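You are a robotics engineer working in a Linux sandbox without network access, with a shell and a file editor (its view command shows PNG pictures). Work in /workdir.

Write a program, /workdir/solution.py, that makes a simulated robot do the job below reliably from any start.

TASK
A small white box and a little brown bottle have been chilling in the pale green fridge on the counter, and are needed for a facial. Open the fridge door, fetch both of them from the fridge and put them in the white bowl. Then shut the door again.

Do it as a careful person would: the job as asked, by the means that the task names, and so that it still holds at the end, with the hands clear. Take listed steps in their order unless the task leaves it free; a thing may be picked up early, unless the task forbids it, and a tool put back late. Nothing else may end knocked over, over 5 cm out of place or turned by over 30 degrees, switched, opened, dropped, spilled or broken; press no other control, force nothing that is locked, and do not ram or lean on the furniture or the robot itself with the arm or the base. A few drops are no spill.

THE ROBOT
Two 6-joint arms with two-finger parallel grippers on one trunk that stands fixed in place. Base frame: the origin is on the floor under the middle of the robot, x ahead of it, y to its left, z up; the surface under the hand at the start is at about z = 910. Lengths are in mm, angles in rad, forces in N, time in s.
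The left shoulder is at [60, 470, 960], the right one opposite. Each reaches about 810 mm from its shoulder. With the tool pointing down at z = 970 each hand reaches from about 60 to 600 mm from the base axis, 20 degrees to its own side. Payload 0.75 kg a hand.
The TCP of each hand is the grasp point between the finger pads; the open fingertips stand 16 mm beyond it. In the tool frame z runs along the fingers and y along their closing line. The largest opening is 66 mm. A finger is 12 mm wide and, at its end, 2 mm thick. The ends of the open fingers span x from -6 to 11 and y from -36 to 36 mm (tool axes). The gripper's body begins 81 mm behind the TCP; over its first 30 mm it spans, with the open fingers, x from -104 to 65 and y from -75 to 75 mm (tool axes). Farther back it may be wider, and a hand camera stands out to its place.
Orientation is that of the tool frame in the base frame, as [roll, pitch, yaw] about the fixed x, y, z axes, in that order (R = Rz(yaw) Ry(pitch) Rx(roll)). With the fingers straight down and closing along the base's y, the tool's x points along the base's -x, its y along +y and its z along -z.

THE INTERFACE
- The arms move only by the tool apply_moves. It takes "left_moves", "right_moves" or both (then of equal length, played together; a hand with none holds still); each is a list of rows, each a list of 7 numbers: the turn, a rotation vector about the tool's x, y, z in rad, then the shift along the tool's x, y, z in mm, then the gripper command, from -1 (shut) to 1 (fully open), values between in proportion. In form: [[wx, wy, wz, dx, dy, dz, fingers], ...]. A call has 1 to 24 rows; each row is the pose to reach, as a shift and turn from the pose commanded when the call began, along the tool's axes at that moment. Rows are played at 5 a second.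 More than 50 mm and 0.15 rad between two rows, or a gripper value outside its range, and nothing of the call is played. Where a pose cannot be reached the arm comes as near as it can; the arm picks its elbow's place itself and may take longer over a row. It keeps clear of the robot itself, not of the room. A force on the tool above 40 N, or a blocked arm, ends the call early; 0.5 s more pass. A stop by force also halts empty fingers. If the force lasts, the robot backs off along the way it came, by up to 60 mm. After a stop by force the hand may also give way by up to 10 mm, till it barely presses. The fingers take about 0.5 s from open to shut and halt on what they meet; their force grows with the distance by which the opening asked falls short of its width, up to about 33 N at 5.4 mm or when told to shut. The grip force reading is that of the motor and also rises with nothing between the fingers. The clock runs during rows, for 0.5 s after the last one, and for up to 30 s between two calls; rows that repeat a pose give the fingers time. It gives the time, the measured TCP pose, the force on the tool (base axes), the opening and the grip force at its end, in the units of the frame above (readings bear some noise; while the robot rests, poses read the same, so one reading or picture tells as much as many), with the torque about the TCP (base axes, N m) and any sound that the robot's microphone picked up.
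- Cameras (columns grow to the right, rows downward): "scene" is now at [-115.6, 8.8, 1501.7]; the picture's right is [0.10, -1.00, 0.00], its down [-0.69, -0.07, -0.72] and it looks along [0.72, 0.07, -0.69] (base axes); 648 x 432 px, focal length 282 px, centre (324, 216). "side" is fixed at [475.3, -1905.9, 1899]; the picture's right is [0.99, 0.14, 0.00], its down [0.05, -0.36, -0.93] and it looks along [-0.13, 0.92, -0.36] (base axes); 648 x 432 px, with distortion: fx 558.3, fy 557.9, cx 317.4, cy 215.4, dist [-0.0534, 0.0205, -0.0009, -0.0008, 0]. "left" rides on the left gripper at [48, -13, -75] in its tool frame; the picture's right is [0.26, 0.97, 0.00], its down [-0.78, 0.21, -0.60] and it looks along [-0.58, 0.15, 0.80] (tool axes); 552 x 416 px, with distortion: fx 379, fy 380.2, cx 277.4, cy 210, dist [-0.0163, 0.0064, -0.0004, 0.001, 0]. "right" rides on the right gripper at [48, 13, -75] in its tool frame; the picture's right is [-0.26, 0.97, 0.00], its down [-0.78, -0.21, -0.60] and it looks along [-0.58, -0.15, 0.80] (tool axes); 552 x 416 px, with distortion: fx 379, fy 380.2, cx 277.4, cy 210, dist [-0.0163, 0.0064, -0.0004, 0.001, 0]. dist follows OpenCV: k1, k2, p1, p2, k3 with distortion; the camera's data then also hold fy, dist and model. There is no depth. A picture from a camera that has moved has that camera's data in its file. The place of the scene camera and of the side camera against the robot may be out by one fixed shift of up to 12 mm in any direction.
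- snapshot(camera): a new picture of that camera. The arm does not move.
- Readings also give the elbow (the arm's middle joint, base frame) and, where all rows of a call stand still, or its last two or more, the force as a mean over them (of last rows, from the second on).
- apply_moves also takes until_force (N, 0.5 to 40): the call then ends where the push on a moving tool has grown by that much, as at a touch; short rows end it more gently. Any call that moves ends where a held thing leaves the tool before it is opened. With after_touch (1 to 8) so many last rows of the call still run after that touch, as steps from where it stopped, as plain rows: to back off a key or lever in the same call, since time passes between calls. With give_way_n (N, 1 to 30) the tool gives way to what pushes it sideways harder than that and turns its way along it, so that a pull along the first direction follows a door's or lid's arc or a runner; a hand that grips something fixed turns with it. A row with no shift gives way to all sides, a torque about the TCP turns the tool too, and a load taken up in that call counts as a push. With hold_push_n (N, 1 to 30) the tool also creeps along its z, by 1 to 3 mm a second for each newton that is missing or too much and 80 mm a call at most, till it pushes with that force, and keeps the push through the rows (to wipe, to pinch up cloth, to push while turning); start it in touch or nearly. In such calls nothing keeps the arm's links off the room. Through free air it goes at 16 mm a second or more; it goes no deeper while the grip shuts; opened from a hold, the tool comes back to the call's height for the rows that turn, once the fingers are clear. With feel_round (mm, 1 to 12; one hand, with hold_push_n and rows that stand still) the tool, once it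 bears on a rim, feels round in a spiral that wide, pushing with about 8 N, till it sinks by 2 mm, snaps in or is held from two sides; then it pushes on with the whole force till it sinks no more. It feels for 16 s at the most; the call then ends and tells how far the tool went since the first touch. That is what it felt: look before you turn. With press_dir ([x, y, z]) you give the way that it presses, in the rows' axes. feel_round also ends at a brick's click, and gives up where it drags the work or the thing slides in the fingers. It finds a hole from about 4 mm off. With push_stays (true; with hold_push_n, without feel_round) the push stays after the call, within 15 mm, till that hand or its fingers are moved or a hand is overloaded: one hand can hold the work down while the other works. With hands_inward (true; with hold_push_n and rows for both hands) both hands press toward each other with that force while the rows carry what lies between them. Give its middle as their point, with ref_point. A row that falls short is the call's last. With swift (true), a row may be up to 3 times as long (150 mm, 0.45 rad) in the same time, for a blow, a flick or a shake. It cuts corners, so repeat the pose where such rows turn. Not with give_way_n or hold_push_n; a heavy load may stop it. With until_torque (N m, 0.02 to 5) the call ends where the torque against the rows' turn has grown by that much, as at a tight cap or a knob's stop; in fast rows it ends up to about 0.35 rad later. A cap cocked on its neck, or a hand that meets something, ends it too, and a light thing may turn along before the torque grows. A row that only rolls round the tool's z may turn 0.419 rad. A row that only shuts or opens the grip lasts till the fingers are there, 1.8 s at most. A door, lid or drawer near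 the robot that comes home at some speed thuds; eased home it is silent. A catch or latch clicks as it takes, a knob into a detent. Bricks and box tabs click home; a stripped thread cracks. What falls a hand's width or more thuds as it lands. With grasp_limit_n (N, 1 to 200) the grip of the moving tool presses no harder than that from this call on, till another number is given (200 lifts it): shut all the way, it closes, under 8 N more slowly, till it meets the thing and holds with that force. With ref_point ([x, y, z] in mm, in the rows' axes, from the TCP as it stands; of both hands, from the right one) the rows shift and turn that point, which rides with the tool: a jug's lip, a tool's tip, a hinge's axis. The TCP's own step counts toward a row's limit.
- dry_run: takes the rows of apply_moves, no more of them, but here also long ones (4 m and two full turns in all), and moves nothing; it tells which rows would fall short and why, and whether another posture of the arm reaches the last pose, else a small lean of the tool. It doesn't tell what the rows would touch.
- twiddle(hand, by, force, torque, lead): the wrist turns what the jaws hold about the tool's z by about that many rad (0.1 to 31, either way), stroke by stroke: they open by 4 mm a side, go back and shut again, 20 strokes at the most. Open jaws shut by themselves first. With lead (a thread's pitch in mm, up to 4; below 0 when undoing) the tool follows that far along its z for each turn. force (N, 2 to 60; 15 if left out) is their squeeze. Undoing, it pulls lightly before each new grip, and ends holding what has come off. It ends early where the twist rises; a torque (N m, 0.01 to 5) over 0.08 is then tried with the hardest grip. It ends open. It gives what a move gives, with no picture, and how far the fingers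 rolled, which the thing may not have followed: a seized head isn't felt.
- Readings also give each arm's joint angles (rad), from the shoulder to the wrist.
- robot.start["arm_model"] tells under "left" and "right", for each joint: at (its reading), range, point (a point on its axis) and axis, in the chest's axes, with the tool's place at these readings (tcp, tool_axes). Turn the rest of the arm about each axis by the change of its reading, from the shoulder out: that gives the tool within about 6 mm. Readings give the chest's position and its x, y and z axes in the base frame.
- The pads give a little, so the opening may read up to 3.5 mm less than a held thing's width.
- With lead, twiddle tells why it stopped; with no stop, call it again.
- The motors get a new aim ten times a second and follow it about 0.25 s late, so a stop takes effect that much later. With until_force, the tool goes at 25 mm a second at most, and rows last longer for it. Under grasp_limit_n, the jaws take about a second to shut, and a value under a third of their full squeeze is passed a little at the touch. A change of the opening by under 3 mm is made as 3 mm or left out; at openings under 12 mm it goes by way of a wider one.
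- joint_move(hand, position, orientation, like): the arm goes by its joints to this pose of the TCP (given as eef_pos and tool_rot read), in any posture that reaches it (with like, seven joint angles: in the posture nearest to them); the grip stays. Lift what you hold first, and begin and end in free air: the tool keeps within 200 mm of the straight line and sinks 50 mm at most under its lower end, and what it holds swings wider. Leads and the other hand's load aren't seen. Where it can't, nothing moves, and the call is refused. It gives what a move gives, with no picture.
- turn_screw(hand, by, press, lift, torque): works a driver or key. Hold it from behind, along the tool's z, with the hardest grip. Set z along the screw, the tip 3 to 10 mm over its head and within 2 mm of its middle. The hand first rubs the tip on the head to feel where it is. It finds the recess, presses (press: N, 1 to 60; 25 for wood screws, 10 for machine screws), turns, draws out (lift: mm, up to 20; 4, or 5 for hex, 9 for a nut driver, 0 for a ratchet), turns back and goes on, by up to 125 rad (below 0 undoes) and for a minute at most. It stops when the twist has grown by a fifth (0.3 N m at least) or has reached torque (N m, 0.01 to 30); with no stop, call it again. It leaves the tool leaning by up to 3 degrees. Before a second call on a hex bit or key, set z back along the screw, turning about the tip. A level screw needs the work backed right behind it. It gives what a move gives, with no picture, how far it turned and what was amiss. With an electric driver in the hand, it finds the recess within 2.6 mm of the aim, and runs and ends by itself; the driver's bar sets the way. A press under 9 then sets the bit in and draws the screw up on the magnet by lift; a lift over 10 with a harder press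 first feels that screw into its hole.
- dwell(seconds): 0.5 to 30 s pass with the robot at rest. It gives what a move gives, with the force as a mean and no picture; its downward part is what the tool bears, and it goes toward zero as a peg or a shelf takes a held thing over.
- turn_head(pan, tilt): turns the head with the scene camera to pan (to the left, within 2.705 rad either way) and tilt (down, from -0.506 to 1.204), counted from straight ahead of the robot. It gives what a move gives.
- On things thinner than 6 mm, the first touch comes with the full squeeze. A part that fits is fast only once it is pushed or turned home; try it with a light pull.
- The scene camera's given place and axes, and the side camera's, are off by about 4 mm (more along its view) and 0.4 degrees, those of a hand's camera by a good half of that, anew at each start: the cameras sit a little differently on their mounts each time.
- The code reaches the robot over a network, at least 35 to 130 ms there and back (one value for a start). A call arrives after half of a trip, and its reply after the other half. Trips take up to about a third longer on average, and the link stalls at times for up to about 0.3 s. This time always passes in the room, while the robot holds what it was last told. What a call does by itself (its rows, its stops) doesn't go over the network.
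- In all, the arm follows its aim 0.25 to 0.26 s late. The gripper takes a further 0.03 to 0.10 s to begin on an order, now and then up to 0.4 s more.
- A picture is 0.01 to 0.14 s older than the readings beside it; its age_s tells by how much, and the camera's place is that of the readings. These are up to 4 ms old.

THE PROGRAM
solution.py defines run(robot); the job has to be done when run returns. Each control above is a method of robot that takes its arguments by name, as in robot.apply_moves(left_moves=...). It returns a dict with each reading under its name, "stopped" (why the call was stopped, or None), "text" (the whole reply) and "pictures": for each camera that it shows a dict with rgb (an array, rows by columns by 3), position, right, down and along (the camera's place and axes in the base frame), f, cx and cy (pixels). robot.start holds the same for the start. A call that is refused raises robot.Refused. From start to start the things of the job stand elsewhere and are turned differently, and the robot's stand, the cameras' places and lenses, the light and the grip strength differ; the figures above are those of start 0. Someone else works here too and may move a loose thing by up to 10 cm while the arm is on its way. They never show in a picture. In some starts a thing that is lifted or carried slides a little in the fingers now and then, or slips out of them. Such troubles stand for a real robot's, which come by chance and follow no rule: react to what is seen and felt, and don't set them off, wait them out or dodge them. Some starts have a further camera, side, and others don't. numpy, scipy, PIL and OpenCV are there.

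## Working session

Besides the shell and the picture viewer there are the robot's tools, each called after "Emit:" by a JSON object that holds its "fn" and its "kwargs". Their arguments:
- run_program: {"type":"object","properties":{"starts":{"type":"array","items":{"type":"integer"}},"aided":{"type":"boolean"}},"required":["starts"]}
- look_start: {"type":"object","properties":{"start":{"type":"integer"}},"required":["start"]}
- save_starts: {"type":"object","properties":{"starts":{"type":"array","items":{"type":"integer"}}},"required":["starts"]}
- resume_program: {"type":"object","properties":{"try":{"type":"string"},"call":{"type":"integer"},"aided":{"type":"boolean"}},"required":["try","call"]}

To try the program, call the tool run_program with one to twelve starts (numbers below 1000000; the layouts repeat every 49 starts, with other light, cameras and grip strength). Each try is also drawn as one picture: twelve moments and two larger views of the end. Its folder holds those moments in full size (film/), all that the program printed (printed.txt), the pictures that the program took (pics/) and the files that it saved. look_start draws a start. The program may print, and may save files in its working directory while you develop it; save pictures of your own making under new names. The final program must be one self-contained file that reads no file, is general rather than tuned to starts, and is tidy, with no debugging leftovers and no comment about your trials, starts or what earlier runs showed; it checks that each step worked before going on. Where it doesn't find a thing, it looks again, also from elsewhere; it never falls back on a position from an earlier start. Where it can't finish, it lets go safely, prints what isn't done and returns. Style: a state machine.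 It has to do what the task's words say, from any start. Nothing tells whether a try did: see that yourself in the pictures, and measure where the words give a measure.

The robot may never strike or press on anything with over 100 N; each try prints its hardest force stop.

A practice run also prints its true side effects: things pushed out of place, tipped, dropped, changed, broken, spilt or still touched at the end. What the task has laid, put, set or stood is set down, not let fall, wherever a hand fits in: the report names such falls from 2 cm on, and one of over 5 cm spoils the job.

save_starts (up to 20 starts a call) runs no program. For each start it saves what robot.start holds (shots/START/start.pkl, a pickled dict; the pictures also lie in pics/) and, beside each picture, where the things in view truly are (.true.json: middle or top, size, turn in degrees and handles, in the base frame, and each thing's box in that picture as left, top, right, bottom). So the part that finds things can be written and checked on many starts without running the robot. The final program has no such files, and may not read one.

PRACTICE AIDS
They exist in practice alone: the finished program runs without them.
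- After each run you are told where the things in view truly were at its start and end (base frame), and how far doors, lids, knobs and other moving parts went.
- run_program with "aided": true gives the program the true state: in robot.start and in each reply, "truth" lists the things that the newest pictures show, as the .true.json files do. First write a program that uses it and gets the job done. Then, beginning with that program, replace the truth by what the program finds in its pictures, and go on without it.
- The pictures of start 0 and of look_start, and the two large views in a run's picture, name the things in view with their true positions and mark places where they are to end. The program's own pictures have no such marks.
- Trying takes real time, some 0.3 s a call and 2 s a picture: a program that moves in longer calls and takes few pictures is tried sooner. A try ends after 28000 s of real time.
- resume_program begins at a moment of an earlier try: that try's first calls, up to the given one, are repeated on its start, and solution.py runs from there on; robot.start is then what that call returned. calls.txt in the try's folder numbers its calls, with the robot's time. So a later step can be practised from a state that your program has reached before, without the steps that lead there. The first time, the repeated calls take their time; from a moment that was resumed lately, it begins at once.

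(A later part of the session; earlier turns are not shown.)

```bash
cd /workdir && cat src/d_job.py
```

```text
# ---------------------------------------------------------------- room for the hand

FRIDGE_BLOCKS = [((-140, 110, 0), (140, 135, 310)), ((-140, -135, 0), (140, -110, 310)),
                 ((-140, -135, 0), (140, 135, FRIDGE_FLOOR)), ((-140, -135, 285), (140, 135, 310)),
                 ((-130, -110, 186), (140, 110, 194)), ((110, -135, 0), (140, 135, 310))]
HAND_BODY = np.concatenate([grid((-20, 20), span(75, 15), (-81, -96, -111)), cuboid((40, -30, -88), (65, 30, -68)),
                            grid(np.linspace(-104, -50, 7), span(22, 22), (-90, -81)), cuboid((-111, -22, -116), (-75, 22, -96)),
                            lathe([(35, -130), (35, -165), (35, -200)], 8)])


def finger_points(opening):
    return np.array([(x * a, y * (opening / 2 + b), z) for x in (-1, 1) for y in (-1, 1)
                     for a, b, z in ((6, 2, 16), (14, 9, 0), (21, 16, -16), (28, 22, -32), (25, 28, -60))])


def gap_to_block(points, low, high):
    beyond = np.maximum(np.subtract(low, points), np.subtract(points, high))
    return (np.linalg.norm(np.maximum(beyond, 0), axis=1) + np.minimum(beyond.max(1), 0)).min()


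def gap_to_column(points, radius, low, high):
    beyond = np.c_[np.linalg.norm(points[:, :2], axis=1) - radius, np.maximum(low - points[:, 2], points[:, 2] - high)]
    return (np.linalg.norm(np.maximum(beyond, 0), axis=1) + np.minimum(beyond.max(1), 0)).min()


def height_over_bowl(points):
    """How far points, given from the bowl's foot, could sink before one meets the bowl or the counter."""
    surface = np.interp(np.linalg.norm(points[:, :2], axis=1), (42, 50, 60, 67, 73, 80), (BOWL_FLOOR, 14, 31, BOWL_HEIGHT, BOWL_HEIGHT, 0))
    return (points[:, 2] - surface).min()


# ---------------------------------------------------------------- the two things to fetch

class Item:
    """A thing to fetch. It is taken near its top, by fingers that lean toward its foot; lying, it may be taken by either end.

    `propped` lists how it can rest against a low edge: its lean, and how far its middle then is from the edge.
    """

    def __init__(self):
        self.pose = self.way_out = None
        self.inside, self.in_bowl = True, False
        self.false_leads = []

    @property
    def lying(self):
        return self.pose.lean > 45

    @property
    def astray(self):
        """Whether it has been moved and is neither in the bowl nor seen in the fridge."""
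        return bool(self.way_out) and not self.in_bowl and not (self.pose and self.inside)

    @property
    def opening(self):
        return WIDE if self.pose is None else min(WIDE, self.snug_opening + 6 * self.lying)

    def grip_pose(self, pose, around, lean, roll):
        if self.lying:
            rot = turn(pose.rot[:, 2], roll) @ tool(bearing(-pose.rot[:, 2]) + around, 90 - lean)
            return pose.at(UP * self.grip_height * (1 if abs(around) < 90 else -1)) - rot[:, 2] * (5 + abs(roll) / 5), rot
        rot = pose.rot @ tool(around, lean, 180)
        return pose.at(UP * self.grip_height) + rot[:, 2] * self.depth(lean), rot

    def misfit(self, around):
        """What speaks against coming from this side."""
        if not self.lying:
            return self.misfit_standing(around)
        aslant = abs((around + 90) % 180 - 90)
        return 0.15 * aslant + 100 * (aslant > 30) + self.misfit_head_down * (abs(around) > 90)

    def is_held(self, width):
        return self.widths[0] < width < self.widths[1]

    def is_held_too_low(self, width):
        return False

    def untried(self, spots, lean):
        """Those of the spots where it hasn't been sought in vain."""
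        for lead in self.false_leads:
            if abs(lead.lean - lean) < 20:
                spots = spots[np.linalg.norm(spots - lead.pos, axis=1) > 40]
        return spots


class Bottle(Item):
    name, hull, in_hand = 'bottle', FLASK, BOTTLE
    radius, half_width, half_height, off_middle = 15, 14.5, 46.5, 25
    grip_height, snug_opening, squeeze, widths = 20.5, 46, 15, (5, 32)
    misfit_head_down, rolls, propped = 20, (0, -15, 15), ((50, 18),)

    def depth(self, lean):
        """Steep fingers stop short, so that they hold the collar and not the sloping shoulder."""
        return 3 - 0.4 * max(0, lean - 35)

    def is_held_too_low(self, width):
        """The fingers are then on the shoulder, which they would squeeze out."""
        return not self.lying and 17 < width < self.widths[1]

    def model(self, inside, lying, from_foot=False):
        return BOTTLE_FROM_FOOT if from_foot else BOTTLE

    def least_share(self):
        return 0.33 if self.lying else 0.42

    def has_colour(self, cool, red):
        return red > 0.22

    def headings(self, step):
        return [0]

    def headings_in_hand(self, width, around):
        return [0]

    def misfit_standing(self, around):
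        return 0


class Box(Item):
    name, hull, in_hand = 'box', CARTON, [('white', LID), ('paper', CARTON), ('blue', LABEL)]
    radius, half_width, half_height, off_middle = 22, 16.5, 52.5, 17.5
    grip_height, snug_opening, squeeze, widths = 25.5, WIDE, 8, (26, 51)
    misfit_head_down, rolls, propped = 0, (0,), ((35, 16), (62, 40))

    def depth(self, lean):
        return 6

    def model(self, inside, lying, from_foot=False):
        faces = [('white' if inside else 'pale', CARTON)]
        return faces + [('blue', LABEL)] if inside and not lying else faces

    def least_share(self):
        return 0.42 if self.inside else 0.65

    def has_colour(self, cool, red):
        return (cool > 0.25) & (red < -0.08)

    def headings(self, step):
        return span(48, step)

    def headings_in_hand(self, width, around):
        return [0, 7] if width < 39 else span(16, 8) - around

    def misfit_standing(self, around):
        return 0.05 * abs((around + 45) % 90 - 45)


# ---------------------------------------------------------------- the job

AJAR, HANDOVER, DOOR_OPEN = 8.0, 28.0, 95.0
BEAR_DOWN = 1.8
HEAD_POSES = ((0.12, 0.7), (-0.05, 0.62), (0.35, 0.8), (0.12, 0.5))
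WAITING = vec(280, 300, 1200), tool(-5, 30, 180)
LYING = [spin(a) @ turn((0, 1, 0), 90) for a in range(0, 360, 15)]


class Job:
    """The states are the methods from `survey` on; each returns the name of the next one."""

    def __init__(self, robot):
        self.robot = robot
        self.left, self.right = Arm(robot, 'left'), Arm(robot, 'right')
        self.items = [Bottle(), Box()]
        self.item = self.plan = self.held = self.beside_bottle = None
        self.fridge = self.bowl = self.bowl_at_first = self.before = None
        self.bowl_shift = self.item_shift = self.bowl_slid = vec(0, 0, 0)
        self.askew = LEVEL
        self.angle = 0.0
        self.on_handle, self.lifted = None, False
        self.fetching = self.pulling = self.door_is_shut = True
        self.tries = Counter()

    # -- looking with the head

    def overview(self):
        view = View(self.robot.snapshot(camera='scene')['pictures']['scene'])
        for link in self.left.links() + self.right.links():
            view.hide_black(link)
        return view

    def overviews(self):
        """The usual picture, then others with the head turned elsewhere."""
        yield self.overview()
        for pan, tilt in HEAD_POSES[1:]:
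            self.robot.turn_head(pan=pan, tilt=tilt)
            view = self.overview()
            self.robot.turn_head(pan=HEAD_POSES[0][0], tilt=HEAD_POSES[0][1])
            yield view

    def see_bowl(self, view, reach=130):
        """Find the bowl. Where it is partly hidden, a fit from its last place may be truer than a fresh search."""
        guess = self.bowl or Pose(vec(420, 230, COUNTER))
        finds = [find_on_counter(view, BOWL, guess, distance, 0) for distance in (reach, 0)]
        bowl, share, score = max(finds, key=lambda found: found[1] * (found[2] > 0.3))
        log('   see_bowl', bowl.pos, 'q%.2f s%.2f' % (share, score))
        if share > 0.6 and score > 0.3:
            self.bowl = bowl
        return self.bowl is bowl

    def fit_cabinet(self, view, *angles):
        """The fridge's pose and the share of its outline that agrees, leaving out the door at these angles."""
        view = view.copy()
        for angle in angles:
            view.hide(door_pose(self.fridge, angle).at(DOOR[0][1]))
        fridge, share, score = find_on_counter(view, CABINET if min(angles) > 50 else CABINET[:1], self.fridge, 50, 20)
        log('   see_cabinet', fridge.pos, round(fridge.yaw, 1), 'q%.2f s%.2f' % (share, score))
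        return fridge, share if score > 0.17 else 0

    def see_cabinet(self, view):
        fridge, share = self.fit_cabinet(view, self.angle)
        if share > (0.33 if self.angle > 50 else 0.55):
            self.fridge = fridge
        return self.fridge is fridge

    def see_door(self):
        """Measure the door's angle; the hands have to be away from it. The hinge is taken to have stayed, unless it plainly hasn't."""
        for view in self.overviews():
            guess = door_pose(self.fridge, self.angle)
            rough, _ = search(view, DOOR, guess.pos[None], [spin(a) @ guess.rot for a in span(45, 1)], spacing=4)
            door, share = fit(view, DOOR, rough, (1.5, 1.5, 0.7), (0.2, 0.2, 3), (5, 4, 3, 2.5))
            moved, moved_share, _ = find_on_counter(view, DOOR, guess, 35, 30)
            log('   see_door', door.pos, round(door.yaw, 1), 'q%.2f' % share, 'free', moved.pos, round(moved.yaw, 1), 'q%.2f' % moved_share)
            if moved_share > max(share + 0.12, 0.35):
                door, share, self.angle = moved, moved_share, moved.yaw - self.fridge.yaw
                self.see_cabinet(view)
                self.fridge = Pose(door.pos - self.fridge.rot @ HINGE, self.fridge.rot)
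            if share > 0.35:
                self.angle = door.yaw - self.fridge.yaw
                self.see_bowl(view)
                return
        raise Trouble("I can't see the door")

    def see_in_fridge(self, view, item):
        spots = item.untried(self.fridge.at(grid(np.arange(-132, 80, 4), span(96, 3), [FRIDGE_FLOOR + item.half_height])), 0)
        model = item.model(True, False)
        pose, score = search(view, model, spots, [self.fridge.rot], gap=1.5, spacing=2.5)
        log('   see_in_fridge', item.name, pose.pos, 's%.2f' % score)
        item.pose, item.inside = fit(view, model, pose, (5, 5, 0.5), (0.1, 0.1, 0.1), (2, 1.5))[0] if score > 0.28 else None, True

    def ways_propped(self, item):
        """How the item may lean from the counter onto the fridge's sill or the bowl's rim: not inside, its lean, spots and turns."""
        ways, sill = [], Pose(self.fridge.at((-144, 0, 0)), self.fridge.rot)
        rim = [Pose(self.bowl.pos - spin(a)[:, 0] * BOWL_RADIUS, spin(a)) for a in range(0, 360, 45)]
        for edge in [sill] + rim:
            for lean, away in item.propped:
                tilt = turn((0, 1, 0), lean)
                spots = edge.at(grid(span(12, 4) - away, span(120 if edge is sill else 36, 3), [-(item.hull @ tilt[2]).min()]))
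                ways.append((False, lean, spots, [spin(a) @ edge.rot @ tilt for a in span(30, 10)]))
        return ways

    def see_anywhere(self, view, item, gap, shift=0):
        """Ways in which the item may be standing, leaning or lying, on the counter or the fridge's floor: merit, pose, and whether inside.

        A lying item's head may be hidden, so every other search goes by its foot.
        """
        by_foot = self.tries['search'] % 2
        view.hide(self.bowl.at(BOWL[0][1]) + shift, int(gap))
        for other in self.items:
            if other is not item and other.pose:
                view.hide(other.pose.at(other.hull) + shift, int(gap))
        counter = grid(np.arange(220, 700, 4), np.arange(-320, self.bowl.pos[1] + 160, 4), [COUNTER])
        local = self.fridge.local(counter)
        counter = counter[(np.abs(local[:, :2]) > (150, 145)).any(1) & (local[:, 0] > COUNTER_EDGE - 20) & (local[:, 0] < 0)]
        floor = self.fridge.at(grid(np.arange(-136, 80, 4), span(96, 4), [FRIDGE_FLOOR]))
        ways = [(inside, lean, surface + UP * height, turns) for inside, surface in ((False, counter), (True, floor))
                for lean, height, turns in ((90, item.half_width, LYING), (0, item.half_height, [spin(a) for a in item.headings(15)]))]
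        leads = []
        for inside, lean, spots, turns in ways + self.ways_propped(item):
            lying = lean == 90
            spots, model = item.untried(spots, lean) + shift, item.model(inside, lying, lying and by_foot)
            spots = spots[view.shows(spots)]
            if len(spots):
                pose, score = search(view, model, spots, turns, gap, 2 * gap)
                share = fit(view, model, pose, (6, 6, 4), (4, 4, 6), (1.5 * gap, gap, max(1.5, gap / 2)))[1]
                log('   see_anywhere', item.name, inside, lean, len(spots), pose.pos, pose.rot[:, 2], 's%.2f q%.2f' % (score, share))
                poses = [pose]
                if lying and item.hull is FLASK:
                    near = spots[np.linalg.norm(spots - pose.pos, axis=1) < 50]
                    end_for_end = [spin(180 + a) @ pose.rot for a in span(45, 15)]
                    poses.append(search(view, model, near, end_for_end, gap, 2 * gap)[0])
                leads += [(min(share, 2 * score) + 0.05 * lying, pose.moved(-shift), inside) for pose in poses]
        return sorted((lead for lead in leads if lead[0] > 0.55), key=lambda lead: -lead[0])[:6]

    # -- the door

    def bowl_in_way(self):
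        """How far the bowl reaches into the door's sweep."""
        from_hinge = self.fridge.local(self.bowl.pos) - HINGE
        return DOOR_SWEEP + BOWL_RADIUS + 2 - np.hypot(*from_hinge[:2]) if from_hinge[0] < 20 else 0

    @property
    def outward(self):
        """The way to pull the shut door: a little toward the handle's side, so that the fridge doesn't turn."""
        return spin(-12) @ -self.fridge.rot[:, 0]

    def handle(self, angle):
        door = door_pose(self.fridge, angle)
        return Pose(door.at(BAR), door.rot)

    def door_grip(self, arm, angle):
        """The hand's pose on the handle at this angle of the door.

        To pull, the left hand comes from the side and has a finger behind the bar, which would slip out of a straight pinch;
        it holds low, so that the fridge doesn't tip. To push, it comes from the front and higher up, clear of the filled bowl.
        """
        if arm is self.right:
            heading, pitch = next((pair for pair in ((20, 20), (25, 15), (30, 12), (35, 8))
                                   if arm.stretch(self.handle(0).pos, tool(*pair)) < 577), (40, 5))
            rot, up, depth = tool(heading + (85 - heading) * angle / DOOR_OPEN, pitch + (38 - pitch) * min(1, angle / 40)), -5, -1
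        elif self.pulling:
            rot, up, depth = tool(self.fridge.yaw - 58 + 0.65 * angle, 30 + 0.18 * angle), -24, 3
        else:
            rot, up, depth = tool(self.fridge.yaw - 8 + 0.7 * angle, 15), 10, -1
< truncated lines 315-685 >
...'   rest', *[(round(p[0], 1), p[1], p[2], round(p[3].lean)) for p in [max(plans, key=lambda plan: plan[0])]])
        return max(plans, key=lambda plan: plan[0])[1:]

    def withdraw(self):
        """Back the left hand out the way it came, and up."""
        arm = self.left
        if arm.pos[2] < WAITING[0][2] - 40:
            back = arm.goal - arm.goal_rot[:, 2] * 90
            if np.hypot(*arm.wrist(back, arm.goal_rot)[:2]) < 170:
                back = arm.goal
            arm.try_follow([(back + UP * 15, arm.goal_rot), (flat(back) + UP * max(back[2] + 15, COUNTER + 230), arm.goal_rot)])
        if np.linalg.norm(arm.pos - WAITING[0]) > 150:
            arm.try_follow([((arm.goal + WAITING[0] * 2) / 3, arm.goal_rot)], step=45)
        arm.travel(*WAITING)

    # -- states

    def survey(self):
        self.left.park()
        self.right.park()
        self.robot.turn_head(pan=HEAD_POSES[0][0], tilt=HEAD_POSES[0][1])
        for view in self.overviews():
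            rough, _, _ = find_on_counter(view, SHUT_FRIDGE, Pose(vec(670, -50, COUNTER)), 260, 0)
            fridge, share, score = find_on_counter(view, SHUT_FRIDGE, rough, 28, 20)
            log('   fridge', fridge.pos, round(fridge.yaw, 1), 'q%.2f s%.2f' % (share, score))
            if share > 0.35 and self.see_bowl(view, 300):
                self.fridge, self.bowl_at_first = fridge, self.bowl.pos
                self.left.travel(*WAITING)
                self.sight_bowl()
                self.left.shift = self.item_shift = self.bowl_shift
                self.withdraw()
                return 'clear_way'
        raise Trouble("I can't see the fridge and the bowl")

    def clear_way(self):
        """Slide the bowl out of the door's sweep, no farther than is needed."""
        for _ in range(5):
            log('   lack %.1f' % self.bowl_in_way())
            if self.bowl_in_way() <= (1 if self.door_is_shut else 8):
                return 'open_door' if self.wanted() else 'shut_door'
            self.slide_bowl(unit(flat(self.bowl.pos - self.fridge.at(HINGE))), self.bowl_in_way() + 3)
        raise Trouble("the bowl stays in the door's way")

    def open_door(self):
        """The left hand draws the door off its catch; the right one swings it wide and stays by the handle."""
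        self.pulling = True
        if self.angle < 6:
            self.angle = 0.0
            self.take_handle(self.left)
            self.unlatch(self.left)
        self.door_is_shut = False
        if self.bowl_in_way() > 8:
            raise Trouble("the bowl is in the door's way")
        if self.angle < HANDOVER - 10:
            self.take_handle(self.left)
            self.swing(self.left, HANDOVER)
            self.leave_handle()
            self.see_door()
            if self.angle < HANDOVER - 10:
                raise Trouble('the door has not come along')
            return 'clear_way'
        if self.angle < DOOR_OPEN - 12:
            self.take_handle(self.right)
            self.swing(self.right, DOOR_OPEN)
            self.right.grip(26)
        return 'find_item'

    def find_item(self):
        """Choose what to fetch next. One item may hide or block the other, so they take turns after three attempts."""
        self.left.grip(max(self.left.opening, self.item.opening) if self.item else WIDE)
        self.withdraw()
        view = next((view for view in self.overviews() if self.see_bowl(view) and self.see_cabinet(view)), None)
        if not view:
            raise Trouble("I can't see the bowl and the open fridge")
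        self.before = self.before or view
        if self.bowl_in_way() > 8 and not self.filled() and self.tries['bowl'] < 2:
            self.tries['bowl'] += 1
            return 'clear_way'
        wanted = self.wanted()
        if not wanted:
            return 'give_up' if any(item.astray for item in self.items) else 'clear_way'
        for item in wanted:
            self.see_in_fridge(view, item)
        item = self.item = min(wanted, key=lambda item: self.tries[item.name] // 3)
        self.tries[item.name] += 1
        return 'pick' if item.pose else 'search'

    def search(self):
        """Look for an item that isn't standing in the fridge: in and on the bowl, from the head, then from close by."""
        item = self.item
        if item.way_out:
            self.see_in_bowl(item)
        if item.in_bowl:
            return 'find_item'
        self.withdraw()
        if item.pose:
            return 'pick'
        view = self.overview()
        view.hide_unchanged(self.before)
        leads = self.see_anywhere(view, item, 1.5)
        sill, front = self.fridge.at((-130, 0, FRIDGE_FLOOR)), self.fridge.at((-260, 20, 0))
        for target, pitch in ((sill, 15), (front, 35), ((front + self.bowl.pos) / 2, 35), (self.bowl.pos, 35)):
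            leads = leads or self.see_anywhere(self.look_at(target, pitch, 340), item, 5, self.bowl_shift)
        if not leads:
            item.false_leads.clear()
            raise Trouble(f"I can't find the {item.name}")
        if len(leads) > 1:
            _, pose, inside = leads[0]
            view = self.look_at(sill, 15, 340) if inside else self.look_at(pose.pos, 25, 320)
            for k, (merit, pose, inside) in enumerate(leads):
                seen, share = self.sight_item(view, pose.moved(self.bowl_shift), inside, 50)
                leads[k] = merit + share * (abs(seen.lean - pose.lean) < 20), pose, inside
            log('   votes', *[x for m, p, i in leads for x in ('%.2f' % m, p.pos, p.rot[:, 2], i, '|')])
        _, item.pose, item.inside = max(leads, key=lambda lead: lead[0])
        self.withdraw()
        return 'pick'

    def pick(self):
        arm, item = self.left, self.item
        merit, margin, around, lean, roll = self.plan_grip(item)
        guess = item.pose.moved(self.item_shift)
        pos, rot = item.grip_pose(guess, around, lean, roll)
        log('   plan', item.name, 'merit %.1f' % merit, around, lean, roll, 'room %.0f' % self.room(pos - self.item_shift, rot, item), 'stretch %.0f' % arm.stretch(pos, rot))
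        if margin < -6 and self.bowl_hems_in(item):
            return 'make_room'
        item.false_leads.append(item.pose)
        if margin < -12:
            raise Trouble(f'the hand has no room to take the {item.name}')
        if np.abs(arm.joints(pos, rot) - arm.angles)[6] > 1.2:
            arm.travel(WAITING[0] + vec(60, -60, -40), rot)
        lookout = pos - rot[:, 2] * 100 + rot[:, 0] * 20 * item.lying
        arm.follow([(pos - rot[:, 2] * 130 + UP * 30, rot), (lookout, rot)], step=45, opening=WIDE, rest=1)
        least = item.least_share()
        for reach, back, opening in ((45, 55, WIDE), (15, 25, item.opening), (10, 0, item.opening)):
            arm.settle()
            guess, share = self.sight_item(arm.look(), guess, item.inside, reach)
            log('   item', guess.pos - item.pose.pos, Rotation.from_matrix(guess.rot @ item.pose.rot.T).as_rotvec() * 57.3, 'q%.2f' % share)
            if share < least:
                raise Trouble(f"the {item.name} isn't where it seemed to be")
            least = min(least, 0.42)
            pos, turned = item.grip_pose(guess, around, lean, roll)
            rot = turned if item.lying else rot
            if item.lying and share < 0.7:
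                guess = Pose(guess.pos, spin(bearing(guess.rot[:, 2]) - bearing(item.pose.rot[:, 2])) @ item.pose.rot)
            arm.move(pos - rot[:, 2] * back, rot, step=20, opening=opening, rest=1)
        item.false_leads.clear()
        if not item.lying:
            arm.settle(5 if arm.stretch(pos, rot) > 570 else 2.5)  # a stretched arm sags when it draws back
            self.item_shift = guess.pos - item.pose.pos
        arm.grip(0, grasp_limit_n=item.squeeze)
        for _ in range(2):
            if item.is_held_too_low(arm.width):
                pos = pos + UP * 6
                arm.grip(item.opening)
                arm.follow([(pos - rot[:, 2] * 25 + UP * 15, rot), (pos, rot)], step=12, rest=1)
                arm.grip(0)
        if not item.inside and arm.width >= item.widths[1]:  # wedged aslant: draw it clear of the fridge
            pos = pos - self.fridge.rot[:, 0] * 30
            arm.try_follow([(pos, rot)], step=8, rest=2)
        if not item.is_held(arm.width):
            raise Trouble(f'the fingers missed the {item.name}')
        steps = ((0, 0), (30, 3), (42, 25), (70, 100)) if item.inside else ((0, 0), (30, 3), (120, 15))
        item.way_out = [(pos + UP * up - flat(rot[:, 2]) * back, rot) for up, back in steps]
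        depth = item.depth(lean)
        if item.pose.lean > 10:
            free_end = guess.rot[:, 2] * (1 if item.lying and abs(around) > 90 else -1)
            lean = np.degrees(np.arctan2(free_end @ rot[:, 2], -free_end @ rot[:, 0]))
        self.plan, self.held, self.lifted = (around, lean), Pose(-UP * depth, tool(0, lean, 180).T), False
        return 'lift'

    def make_room(self):
        """Slide the bowl a little along the counter, away from an item that has fallen beside it."""
        self.tries['make_room'] += 1
        self.slide_bowl(self.fridge.rot[:, 1], 40)
        return 'find_item'

    def lift(self):
        if not self.lifted:
            self.carry(self.item.way_out[1:2], 15)
            self.left.settle(20, 1)
            self.lifted = True
        self.carry(self.item.way_out[2:], 15)
        return 'place'

    def place(self):
        arm, item = self.left, self.item
        clearance = UP * (115 if self.filled() else 80)
        if item.lying or not item.inside or self.tries['place']:
            self.withdraw()
        rot, ahead = self.over_bowl(max(self.plan[1], 7))
        back = np.clip(self.fridge.local(self.bowl.pos)[0] - COUNTER_EDGE - 25, 40, 110)
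        hover = self.bowl.pos + self.bowl_shift - ahead * back + UP * (item.half_height + item.grip_height) + clearance
        self.carry([(flat(arm.goal) + UP * hover[2], arm.goal_rot), (hover, rot)], 35)
        for _ in range(5):
            if not any(self.see_bowl(view) for view in self.overviews()):
                raise Trouble("I can't see the bowl")
            view = arm.look(False)
            held = self.see_held(view)
            view.hide_fingers(arm.pos, arm.rot, arm.width)
            if item.hull is FLASK:
                self.spot_bowl(view)
            lean, pos, at_rest = self.plan_rest(held)
            rot, ahead = self.over_bowl(lean)
            target = self.bowl.pos + self.bowl_shift + pos
            if np.linalg.norm(flat(target - arm.goal)) < 20:
                break
            self.carry([(target - ahead * 8 + clearance, rot)], 25)
        else:
            raise Trouble("the bowl doesn't stay put")
        self.carry([(target - ahead * 3 + UP * 22, rot)], 15)
        arm.settle()
        if np.linalg.norm(arm.pos - arm.goal) > 20:
            self.carry([(target + clearance, rot)], 25)
            raise Trouble("the hand doesn't get to the bowl")
        self.carry([(target - UP * 3, rot)], 6)
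        arm.grip(arm.width + 16)
        arm.move(arm.goal - rot[:, 2] * 35 + UP * 25, step=15)
        item.pose, item.inside = at_rest.moved(self.bowl.pos), False
        self.see_in_bowl(item)
        if not item.in_bowl:
            raise Trouble(f"I don't see the {item.name} in the bowl")
        return 'find_item'

    def put_back(self):
        """Set the item down where it was taken."""
        way_in = self.item.way_out[::-1]
        self.withdraw()
        self.left.travel(WAITING[0] + vec(60, -60, -40), way_in[0][1])
        self.carry(way_in, 15)
        return 'find_item'

    def shut_door(self):
        """The right hand shuts the door; where the shut door is far for it, the left one does the last part."""
        self.left.park()
        arm, self.pulling = self.right, False
        if arm.stretch(self.handle(0).pos, tool(20, 20)) > 562:
            if self.angle > HANDOVER + 8:
                self.take_handle(arm)
                self.swing(arm, HANDOVER)
                self.leave_handle()
                self.see_door()
            arm = self.left
        arm.heard_click = False
        self.take_handle(arm)
        self.swing(arm, min(self.angle, 6))
        self.press_home(arm)
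        self.leave_handle()
        self.see_door()
        log('   shut? click', arm.heard_click, 'angle %.1f' % self.angle)
        self.door_is_shut = arm.heard_click and self.angle < 6
        if not self.door_is_shut:
            self.tries['shut_door'] += 1
            raise Trouble('the door has not clicked shut')
        return 'return_bowl'

    def return_bowl(self):
        """Slide the bowl back if it had to go far for the door."""
        for _ in range(4):
            if self.bowl_out_of_place():
                self.slide_bowl(-unit(self.bowl_slid), np.linalg.norm(self.bowl_slid) - 8)
        return 'finish'

    def regain_door(self):
        self.leave_handle()
        self.left.park()
        self.right.park()
        self.see_door()
        return 'return_bowl' if self.angle < 1.5 and not self.wanted() else 'clear_way'

    def give_up(self):
        arm = self.left
        self.leave_handle()
        if self.holding():
            arm.try_follow([(flat(arm.pos) + UP * (COUNTER + 10), arm.rot)], step=10, until_force=25)
            arm.grip(self.item.opening)
            self.withdraw()
        arm.park()
        self.right.park()
        return 'finish'

    def finish(self):
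        undone = [f'the {item.name} is not in the bowl' for item in self.items if not item.in_bowl]
        if not self.door_is_shut:
            undone.append('the door may not be shut')
        if self.bowl_slid.any() and self.bowl_out_of_place():
            undone.append('the bowl is not back in its place')
        print('Not done: ' + '; '.join(undone) if undone else 'Both are in the bowl and the door is shut.')
        return None

    def after_trouble(self, state):
        """The state to go on with after this one has failed."""
        self.tries[state] += 1
        again = self.tries[state] < 4
        if state == 'give_up':
            return 'finish'
        if state == 'survey':
            return 'survey' if self.tries[state] < 2 else 'give_up'
        if state in ('lift', 'place', 'put_back') and self.holding():
            return state if again else 'give_up' if state == 'put_back' else 'put_back'
        if state in ('search', 'pick', 'make_room', 'lift', 'place', 'put_back'):
            return 'find_item'
        if not again and self.wanted():
            self.fetching = False
            return 'regain_door'
        return 'regain_door' if again else 'give_up'


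def run(robot):
    job = Job(robot)
    state = 'survey'
    while state:
        log('== ' + state)
        try:
            state = getattr(job, state)()
        except (Trouble, robot.Refused) as trouble:
            print(f'{state}: {trouble}')
            log('!! %s: %s' % (state, trouble))
            state = job.after_trouble(state)
```

```bash
cd /workdir && sed -n 312,690p src/d_job.py
```

```text
            rot, up, depth = tool(self.fridge.yaw - 58 + 0.65 * angle, 30 + 0.18 * angle), -24, 3
        else:
            rot, up, depth = tool(self.fridge.yaw - 8 + 0.7 * angle, 15), 10, -1
        return self.handle(angle).pos + arm.shift + UP * up + rot[:, 2] * depth, rot

    def sight_handle(self, arm):
        """Learn where the handle is in this arm's readings: how far off from a distance, then how far aside and up from close by.

        A faint outline is believed once two looks agree on it.
        """
        handle, earlier = self.handle(self.angle), None
        from_side = arm is self.left and self.pulling
        rot = self.door_grip(arm, self.angle)[1]
        ahead, level_view = unit(flat(rot[:, 2])), tool(bearing(rot[:, 2]), 36)
        for back in (230, 200, 170, 140):
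            spot = handle.pos + flat(arm.shift) - ahead * back + UP * 10
            log('   far look', back, 'leeway %.0f' % arm.leeway(spot, level_view))
            if arm.leeway(spot, level_view) < 0 and back > 140:
                continue
            arm.move(spot, level_view, step=45, opening=WIDE, rest=1)
            seen, plain = find_handle(arm.look(), handle.moved(flat(arm.shift)), 32, 60, from_side)
            log('   handle far', seen.pos - handle.pos, 'q%.2f' % plain)
            if plain > 1 or plain > 0.6 and earlier and np.linalg.norm(seen.pos - earlier.pos) < 15:
                arm.shift, enough = flat(seen.pos - handle.pos), min(0.92, plain - 0.1)
                break
            earlier = seen
        else:
            raise Trouble("I can't see the handle")
        for back, reach in ((100, 36), (60, 12)):
            pos, rot = self.door_grip(arm, self.angle)
            arm.move(pos - rot[:, 2] * back, rot, rest=1)
            arm.settle()
            view, guess = arm.look(), handle.moved(arm.shift)
            seen, plain = find_handle(view, guess, 0, reach, from_side)
            if plain > enough:
                aside = np.cross(UP, unit(flat(seen.pos - view.pos)))
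                arm.shift = flat(arm.shift) + aside * (aside @ (seen.pos - guess.pos)) + UP * np.clip(0.8 * (seen.pos - handle.pos)[2], -15, 15)
            log('   handle near', seen.pos - handle.pos, 'q%.2f' % plain, 'shift', arm.shift)

    def take_handle(self, arm):
        """Grip the handle, and fit the hand's arc to where the fingers have come to rest."""
        fresh = self.on_handle is not arm
        if not fresh and arm.opening == 0:
            return self.check_handle(arm)
        if fresh:
            self.leave_handle()
            arm.park()
            self.sight_handle(arm)
            pos, rot = self.door_grip(arm, self.angle)
            from_side = arm is self.left and self.pulling
            pos = pos - self.handle(self.angle).rot[:, 0] * 2.5 * from_side
            arm.move(pos - rot[:, 2] * 25, step=20, opening=27 if from_side else 30, rest=1)
            arm.settle()
            self.on_handle = arm
            arm.try_follow([(pos, rot)], step=12)
        arm.grip(0, grasp_limit_n=200)
        self.check_handle(arm)
        axes = self.handle(self.angle).rot
        miss = flat(arm.pos - self.door_grip(arm, self.angle)[0]) @ axes
        if not fresh:
            self.angle -= np.degrees(miss[0] / BAR[1])
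        arm.shift, arm.lead = arm.shift + axes @ (miss * (fresh, 1, 0)), UP * arm.lead[2]
        log('   anchor', miss, 'shift', arm.shift, 'angle %.1f' % self.angle)

    def check_handle(self, arm):
        if not 5 < arm.width < 16:
            raise Trouble('the handle is not between the fingers')

    def leave_handle(self):
        arm, self.on_handle = self.on_handle, None
        if arm:
            arm.relax()
            arm.grip(32)
            clear = arm.goal - arm.goal_rot[:, 2] * 90 + UP * 20
            out = flat(clear - arm.shoulder)
            drawn_in = clear - unit(out) * max(0, np.linalg.norm(out) - 470) + UP * 50
            arm.try_follow([(pos, arm.goal_rot) for pos in (arm.goal - arm.goal_rot[:, 2] * 35, clear, drawn_in)], step=20)
            arm.park()

    def soft_way(self, arm):
        """The part of a pull on the shut door that lies across the arm, where the arm is a soft spring."""
        across = unit(np.cross(UP, arm.pos - arm.shoulder))
        return across * (across @ self.outward)

    def draw_steadily(self, arm):
        """Raise the pull on the handle till the door comes, and bear down a little so that the fridge's feet hold.

        The arm is stiff along its length and soft across it, so each of the two parts of the pull is raised in its own way.
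        """
        start, out = arm.pos.copy(), -self.fridge.rot[:, 0]
        pos, rot = self.door_grip(arm, self.angle)
        inward = unit(flat(arm.shoulder - pos))
        across = np.cross(inward, UP)
        draw, swivel = 2.0, 0.0
        for k in range(23):
            dip = np.clip(0.3 * (k - 3), 0, BEAR_DOWN)
            arm.try_follow([arm.swivelled(pos + inward * draw, rot, swivel, dip)])
            log('   advance %.1f R %.1f T %.1f draw %.1f swivel %.1f' % ((arm.pos - start) @ out, -arm.force @ inward, -arm.force @ across, draw, swivel))
            if (arm.pos - start) @ out > 10 + abs(swivel):
                break
            pull, wish = -arm.force @ inward, min(20 + 1.4 * k, np.sqrt(max(0, 36 ** 2 - (arm.force @ across) ** 2 - arm.force[2] ** 2)))
            draw += -1.5 if arm.stopped else np.clip((wish - pull) / 6, -1.5, 2.5)
            if pull > wish - 9:
                swivel += 0.45 * self.soft_way(arm) @ across
        for angle, part in ((4, 0.5), (6, 0.2)):
            arm.try_follow([arm.swivelled(*self.door_grip(arm, angle), swivel * part, dip * part)], step=8)

    def tug(self, arm):
        """Give the handle a short, brisk pull, which the fridge's own mass resists."""
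        pos, rot = self.door_grip(arm, self.angle)
        pulls = (0, 32 + 4 * self.tries['catch'])
        arm.try_follow([arm.swivelled(pos + self.outward * pull, rot, 0, BEAR_DOWN) for pull in pulls], step=48)

    def unlatch(self, arm):
        """Pull the door off its catch, and see that the fridge itself has stayed put."""
        start = arm.pos.copy()
        before, share_before = self.fit_cabinet(self.overview(), 0, AJAR)
        (self.tug if self.tries['catch'] else self.draw_steadily)(arm)
        self.tries['catch'] += 1
        arm.try_follow([self.door_grip(arm, AJAR)], step=8)
        self.check_handle(arm)
        view = self.overview()
        after, share_after = self.fit_cabinet(view, 0, AJAR)
        self.see_bowl(view)
        self.angle = AJAR
        slid = min(share_before, share_after) > 0.45 and np.linalg.norm(after.pos - before.pos) > 10
        log('   slid %.1f' % np.linalg.norm(after.pos - before.pos), 'came %.1f' % ((start - arm.pos) @ self.fridge.rot[:, 0]))
        if slid or (start - arm.pos) @ self.fridge.rot[:, 0] < 15:
            self.swing(arm, 0)
            raise Trouble('the door sticks')

    def swing(self, arm, angle):
        while abs(angle - self.angle) > 0.1:
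            end = self.angle + np.clip(angle - self.angle, -32, 32)
            arm.follow([self.door_grip(arm, a) for a in np.linspace(self.angle, end, 9)[1:]], step=25)
            self.angle = end
            self.check_handle(arm)

    def press_home(self, arm):
        """Ease the door on till its catch clicks, or till something holds the hand back."""
        soft = self.soft_way(arm)
        for k in range(13):
            if arm.heard_click or np.linalg.norm(flat(arm.pos - arm.goal)) > 32:
                break
            pos, rot = self.door_grip(arm, max(4.5 - 1.2 * k, -5))
            if not arm.try_follow([(pos - soft * 5 * max(0, k - 2), rot)]):
                break
        self.angle = 0.0

    # -- the items

    def wanted(self):
        return [item for item in self.items if self.fetching and not item.in_bowl and self.tries[item.name] < 7]

    def filled(self):
        return any(item.in_bowl for item in self.items)

    def holding(self):
        return self.item is not None and self.left.opening == 0 and self.item.is_held(self.left.width)

    def room(self, pos, rot, item):
        """How far the left hand at this pose stays from everything but the item and what it rests on."""
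        fingers = Pose(pos, rot).at(finger_points(item.opening))
        fingers[:, 2] += 14 * item.lying * (fingers[:, 2] < item.pose.pos[2] + 5)
        points = np.r_[fingers, Pose(pos, rot).at(HAND_BODY)]
        local = self.fridge.local(points)
        gaps = [gap_to_block(local, *block) for block in FRIDGE_BLOCKS]
        gaps += [gap_to_block(door_pose(self.fridge, self.angle).local(points), (0, 0, 0), (26, 267, 310)),
                 gap_to_column(self.bowl.local(points), BOWL_RADIUS, 0, BOWL_HEIGHT), points[:, 2].min() - COUNTER]
        gaps += [gap_to_column(other.pose.local(points), other.radius, -other.half_height, other.half_height)
                 for other in self.items if other is not item and other.pose]
        return min(gaps)

    def plan_grip(self, item):
        """The best way to take the item: its merit, the margin it leaves, and the fingers' way round it, lean and roll about it."""
        def rated(around, lean, roll):
            pos, rot = item.grip_pose(item.pose, around, lean, roll)
            offsets = (0,) if item.inside else (0, -rot[:, 2] * 40, UP * 120)
            reach = min(self.left.leeway(pos + self.item_shift + offset, rot) for offset in offsets)
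            if reach < -10:
                return -100, -100
            room = min(self.room(pos - rot[:, 2] * back, rot, item) + back / 20 for back in (0, 20, 40, 70))
            margin = min(reach, 16, room if item.inside else room - 8)
            over_counter = BOWL_FLOOR + item.half_height + item.grip_height + (HAND_BODY @ tool(0, lean, 180)[2]).min()
            cramped = 1.5 * max(0, 3 - margin) + 0.4 * max(0, 22 - over_counter)
            end_on = 0.5 * max(0, lean - 40) * (item.pose.pos[2] > COUNTER + BOWL_HEIGHT and item.lying and not item.inside)
            return margin - cramped - end_on - item.misfit(around) - 0.03 * abs(lean - 20) - 0.3 * abs(roll), margin

        sides = [around for around in range(-180, 180, 5) if item.misfit(around) < 99]
        leans = np.r_[np.arange(7.5, 35, 2.5), np.arange(35, 76, 5)]
        return max((*rated(*way), *way) for way in grid(sides, leans, item.rolls if item.lying else [0]))

    def bowl_hems_in(self, item):
        """Whether the item is close beside the bowl, on the fridge's side, and the bowl is empty and can yield."""
        apart = flat(self.bowl.pos - item.pose.pos)
        beside = not item.inside and 0.5 * np.linalg.norm(apart) < apart @ self.fridge.rot[:, 1] < 150
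        return beside and not self.filled() and not self.tries['make_room'] and self.bowl_in_way() > -90

    def over_bowl(self, lean):
        """The hand's axes over the bowl, and the level way in which its fingers point."""
        heading = bearing(self.bowl.pos - self.left.shoulder) + 25
        return tool(heading, lean, 180), spin(heading)[:, 0]

    def spot_bowl(self, view):
        """Learn from the left hand's picture where the bowl is in that hand's readings, and how the hand is askew.

        Past a held item only a short arc of the rim shows; an unexpected tilt of it needs better evidence.
        """
        arm, rim = self.left, self.bowl.moved(UP * BOWL_HEIGHT)
        seen, share = find_near(view, RIM, rim.moved(self.bowl_shift), 45)
        unexpected = self.holding() and Pose(seen.pos, self.askew.T @ seen.rot).lean > 3.5
        if share < (0.8 if unexpected else 0.6):
            return None
        self.bowl_shift, self.askew = arm.pos + (seen.pos - arm.pos) @ seen.rot - rim.pos, seen.rot
        log('   spot_bowl', self.bowl_shift, Rotation.from_matrix(seen.rot).as_rotvec() * 57.3, 'q%.2f' % share)
        return seen

    def look_at(self, target, pitch, distance):
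        arm = self.left
        rot = tool(bearing(target - arm.shoulder) + 25, pitch, 180)
        arm.move(arm.vantage(target + self.bowl_shift, rot, distance), rot, step=45, opening=WIDE, rest=1)
        return arm.look()

    def sight_item(self, view, guess, inside, reach):
        """The item's pose in a picture from the left hand, and the share of its outline that agrees."""
        item, lying = self.item, guess.lean > 45
        model = item.model(inside, lying, unit(guess.pos - view.pos) @ guess.rot[:, 2] > 0.6)
        turns = [spin(a) for a in (0, -12, 12)] if lying else [LEVEL]
        return find_near(view, model, guess, reach, turns, 10 if lying or item.hull is CARTON else 0.1)

    def sight_bowl(self):
        """Look into the bowl with the empty hand. Gives the picture and the rim's pose in it."""
        arm = self.left
        rot, ahead = self.over_bowl(25)
        for back, up in ((45, 160), (70, 200), (20, 240)):
            arm.move(self.bowl.pos + self.bowl_shift - ahead * back + UP * up, rot, step=40, opening=WIDE, rest=1)
            self.see_bowl(self.overview())
            view = arm.look()
            rim = self.spot_bowl(view)
            if rim:
                return view, rim
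        raise Trouble("the hand's camera doesn't show the bowl")

    def slide_bowl(self, way, distance):
        """Slide the bowl with the shut fingers: from within while it is empty, else from outside. Leaves off if it is moved meanwhile."""
        arm, origin = self.left, self.bowl.pos
        rot = tool(bearing(way) % 180 - 90, 85)
        arm.park()
        for height in (230, 290):
            arm.move(arm.vantage(origin + UP * BOWL_HEIGHT, rot, height), rot, step=45, opening=WIDE, rest=1)
            if self.spot_bowl(arm.look()):
                break
        else:
            raise Trouble("the hand's camera doesn't show the bowl")
        start = origin + self.bowl_shift + UP * BOWL_HEIGHT + way * (-92 if self.filled() else 42)
        arm.follow([(start + UP * 100, rot), (start + UP * 35, rot)], opening=0, rest=1)
        still_there = self.see_bowl(self.overview()) and np.linalg.norm(self.bowl.pos - origin) < 12
        if still_there:
            arm.move(start, step=20, rest=1)
            arm.settle()
            arm.lead = arm.lead + UP * 8
            rest = distance
            for _ in range(4):
                arm.move(arm.goal + way * rest, step=6, rest=1)
                seen = self.see_bowl(self.overview())
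                rest = distance - (self.bowl.pos - origin) @ way
                if not (seen and 2.5 < rest < 35):
                    break
        arm.follow([(arm.goal - way * 15, rot), (arm.goal - way * 15 + UP * 120, rot)], step=25)
        arm.park()
        if not any(self.see_bowl(view) for view in self.overviews()):
            raise Trouble("I can't see the bowl")
        if still_there:
            went = self.bowl.pos - origin
            pushed = way * np.clip(went @ way, 0, distance)
            self.bowl_slid = self.bowl_slid + (went if np.linalg.norm(went - pushed) < 30 else pushed)
            log('   bowl slid', self.bowl_slid)

    def bowl_out_of_place(self):
        """Whether the bowl has been slid too far to be left so. There is less leeway once it has also moved otherwise."""
        moved_otherwise = np.linalg.norm(self.bowl.pos - self.bowl_slid - self.bowl_at_first) > 15
        return np.linalg.norm(self.bowl_slid) > (22 if moved_otherwise else 43)

    def see_in_bowl(self, item):
        """See whether the item is in the bowl, and whether the bottle lies across the bowl's floor."""
        view, rim = self.sight_bowl()
        colours = view.colour[view.silhouette(rim.at(RIM[0][1] * (0.94, 0.94, 1))) > view.hidden]
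        r, g, b = (colours - np.median(colours, axis=0)).T
        log('   marks', item.name, item.has_colour(b - r, r - g).sum())
        item.in_bowl = item.has_colour(b - r, r - g).sum() > 40
        if item.in_bowl and item.hull is FLASK:
            floor = Pose(rim.at(UP * (BOWL_FLOOR - BOWL_HEIGHT)), rim.rot)
            _, standing = search(view, BOTTLE, floor.at(grid(span(36, 3), span(36, 3), [item.half_height])), [rim.rot], 5, 10)
            pose, lying = search(view, BOTTLE, floor.at(grid(span(9, 3), span(9, 3), [16])), [rim.rot @ rot for rot in LYING], 5, 10)
            log('   in bowl: standing %.2f lying %.2f' % (standing, lying), pose.rot[:, 2])
            self.beside_bottle = unit(np.cross(UP, pose.rot[:, 2])) if lying > max(standing + 0.05, 0.25) else None
        elif item.in_bowl:
            self.see_across_rim(view, rim, item)

    def see_across_rim(self, view, rim, item):
        """The box isn't in the bowl if it lies level on top of it."""
        model, finds = [('paper', CARTON), ('pale', CARTON)], []
        for lean, height in ((90, 17), (70, 4), (50, -4)):
            turns = [rim.rot @ spin(a) @ turn((0, 1, 0), lean) for a in range(0, 360, 15)]
            rough, score = search(view, model, rim.at(grid(span(60, 4), span(60, 4), [height])), turns, 5, 10)
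            pose, share = fit(view, model, rough, (6, 6, 8), (6, 6, 6), (7.5, 5, 4, 2.5))
            finds.append((score + share, rim.local(pose.pos), pose.rot[:, 2] @ rim.rot))
        log('   across', *['%.2f %.2f |' % (f[0], f[2][2]) for f in finds])
        merit, middle, axis = max(finds, key=lambda found: found[0])
        spot = self.bowl.pos + flat(middle) + UP * (BOWL_HEIGHT + item.half_width)
        if merit > 0.95 and abs(axis[2]) < 0.17 and len(item.untried(spot[None], 90)):
            item.pose, item.inside, item.in_bowl = Pose(spot, tool(bearing(axis), 0)), False, False

    def free_spot(self, item, yaw):
        """Where the item is to stand, from the bowl's middle: the first in the far half, the second in the near half or beside a lying bottle.

        The box gets a face toward the middle, since a corner would catch on the bottle.
        """
        ahead = self.over_bowl(0)[1]
        if self.beside_bottle is None:
            aslant = (yaw - bearing(ahead) + 45) % 90 - 45
            return spin(aslant) @ ahead * item.off_middle * (-1 if self.filled() else 1)
        return self.beside_bottle * (29 if self.beside_bottle @ ahead < 0 else -29)

    def carry(self, poses, step):
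        """Like following the poses, but on after a slide in the fingers, or a stop by the friction that a stretched arm reads as force."""
        arm = self.left
        for pose in poses:
            for _ in range(12 if arm.stretch(arm.pos, arm.rot) > 570 else 3):
                arrived = arm.try_follow([pose], step=step)
                if not self.item.is_held(arm.width):
                    raise Trouble(f'the {self.item.name} slipped out of the fingers')
                if arrived:
                    break
            else:
                raise Trouble(f'the left arm was held up: {arm.stopped or "out of reach"}')

    def see_held(self, view):
        """The held item's pose in the hand's axes. It may have slid or swung in the fingers, but more likely hasn't."""
        arm, item, (around, lean) = self.left, self.item, self.plan
        hand = Pose(arm.pos, arm.rot)
        last = Pose(hand.at(self.held.pos), arm.rot @ self.held.rot)

        def doubt(pose):
            return 0.003 * (Pose(pose.pos, last.rot.T @ pose.rot).lean + np.linalg.norm(pose.pos - last.pos))

        model = [(name, part - UP * item.grip_height) for name, part in item.in_hand]
        turns = [arm.rot @ tool(0, lean + a, 180).T @ spin(b) for a in sorted(span(70, 7), key=abs) if -25 < lean + a < 95
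                 for b in item.headings_in_hand(arm.width, around)]
        between_pads = hand.at(grid(np.arange(-18, 28, 3), span(3, 3), np.arange(-18, 28, 3)))
        seen, share = best_fit(view, model, between_pads, turns, 9, 4, (4, 4, 4), doubt)
        log('   held', arm.rot.T @ (seen.pos - arm.pos), Rotation.from_matrix(tool(0, lean, 180) @ arm.rot.T @ seen.rot).as_euler('zyx', degrees=True), 'q%.2f' % share)
        head_down = item.hull is FLASK and item.lying and abs(around) > 90
        if share < 0.38 or head_down:
            seen = last
        view.hide(seen.at(item.hull - UP * item.grip_height), 12)
        self.held = Pose(hand.local(seen.pos), arm.rot.T @ seen.rot)
        return Pose(self.held.at(-UP * item.grip_height), self.held.rot)

    def plan_rest(self, held):
        """How to rest the held item in the bowl, as upright as the hand has room for.

        Gives the fingers' lean, the hand's place and the item's pose, both from the bowl's foot.
        """
        item, plans = self.item, []
        hand = np.r_[finger_points(self.left.width), HAND_BODY]
        for lean in np.arange(13, 80, 1.5):
            rot = self.askew.T @ self.over_bowl(lean)[0]
            pose = Pose(vec(0, 0, 0), rot @ held.rot)
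            pose = pose.moved(self.free_spot(item, pose.yaw) * np.clip(1.3 - pose.lean / 30, 0, 1))
            pose = pose.moved(-UP * height_over_bowl(pose.at(item.hull)))
            pos = pose.pos - rot @ held.pos
            plans.append((min(height_over_bowl(Pose(pos, rot).at(hand)), 6) - 0.2 * pose.lean, lean, pos, pose))
        log('   rest', *[(round(p[0], 1), p[1], p[2], round(p[3].lean)) for p in [max(plans, key=lambda plan: plan[0])]])
        return max(plans, key=lambda plan: plan[0])[1:]

    def withdraw(self):
        """Back the left hand out the way it came, and up."""
        arm = self.left
```

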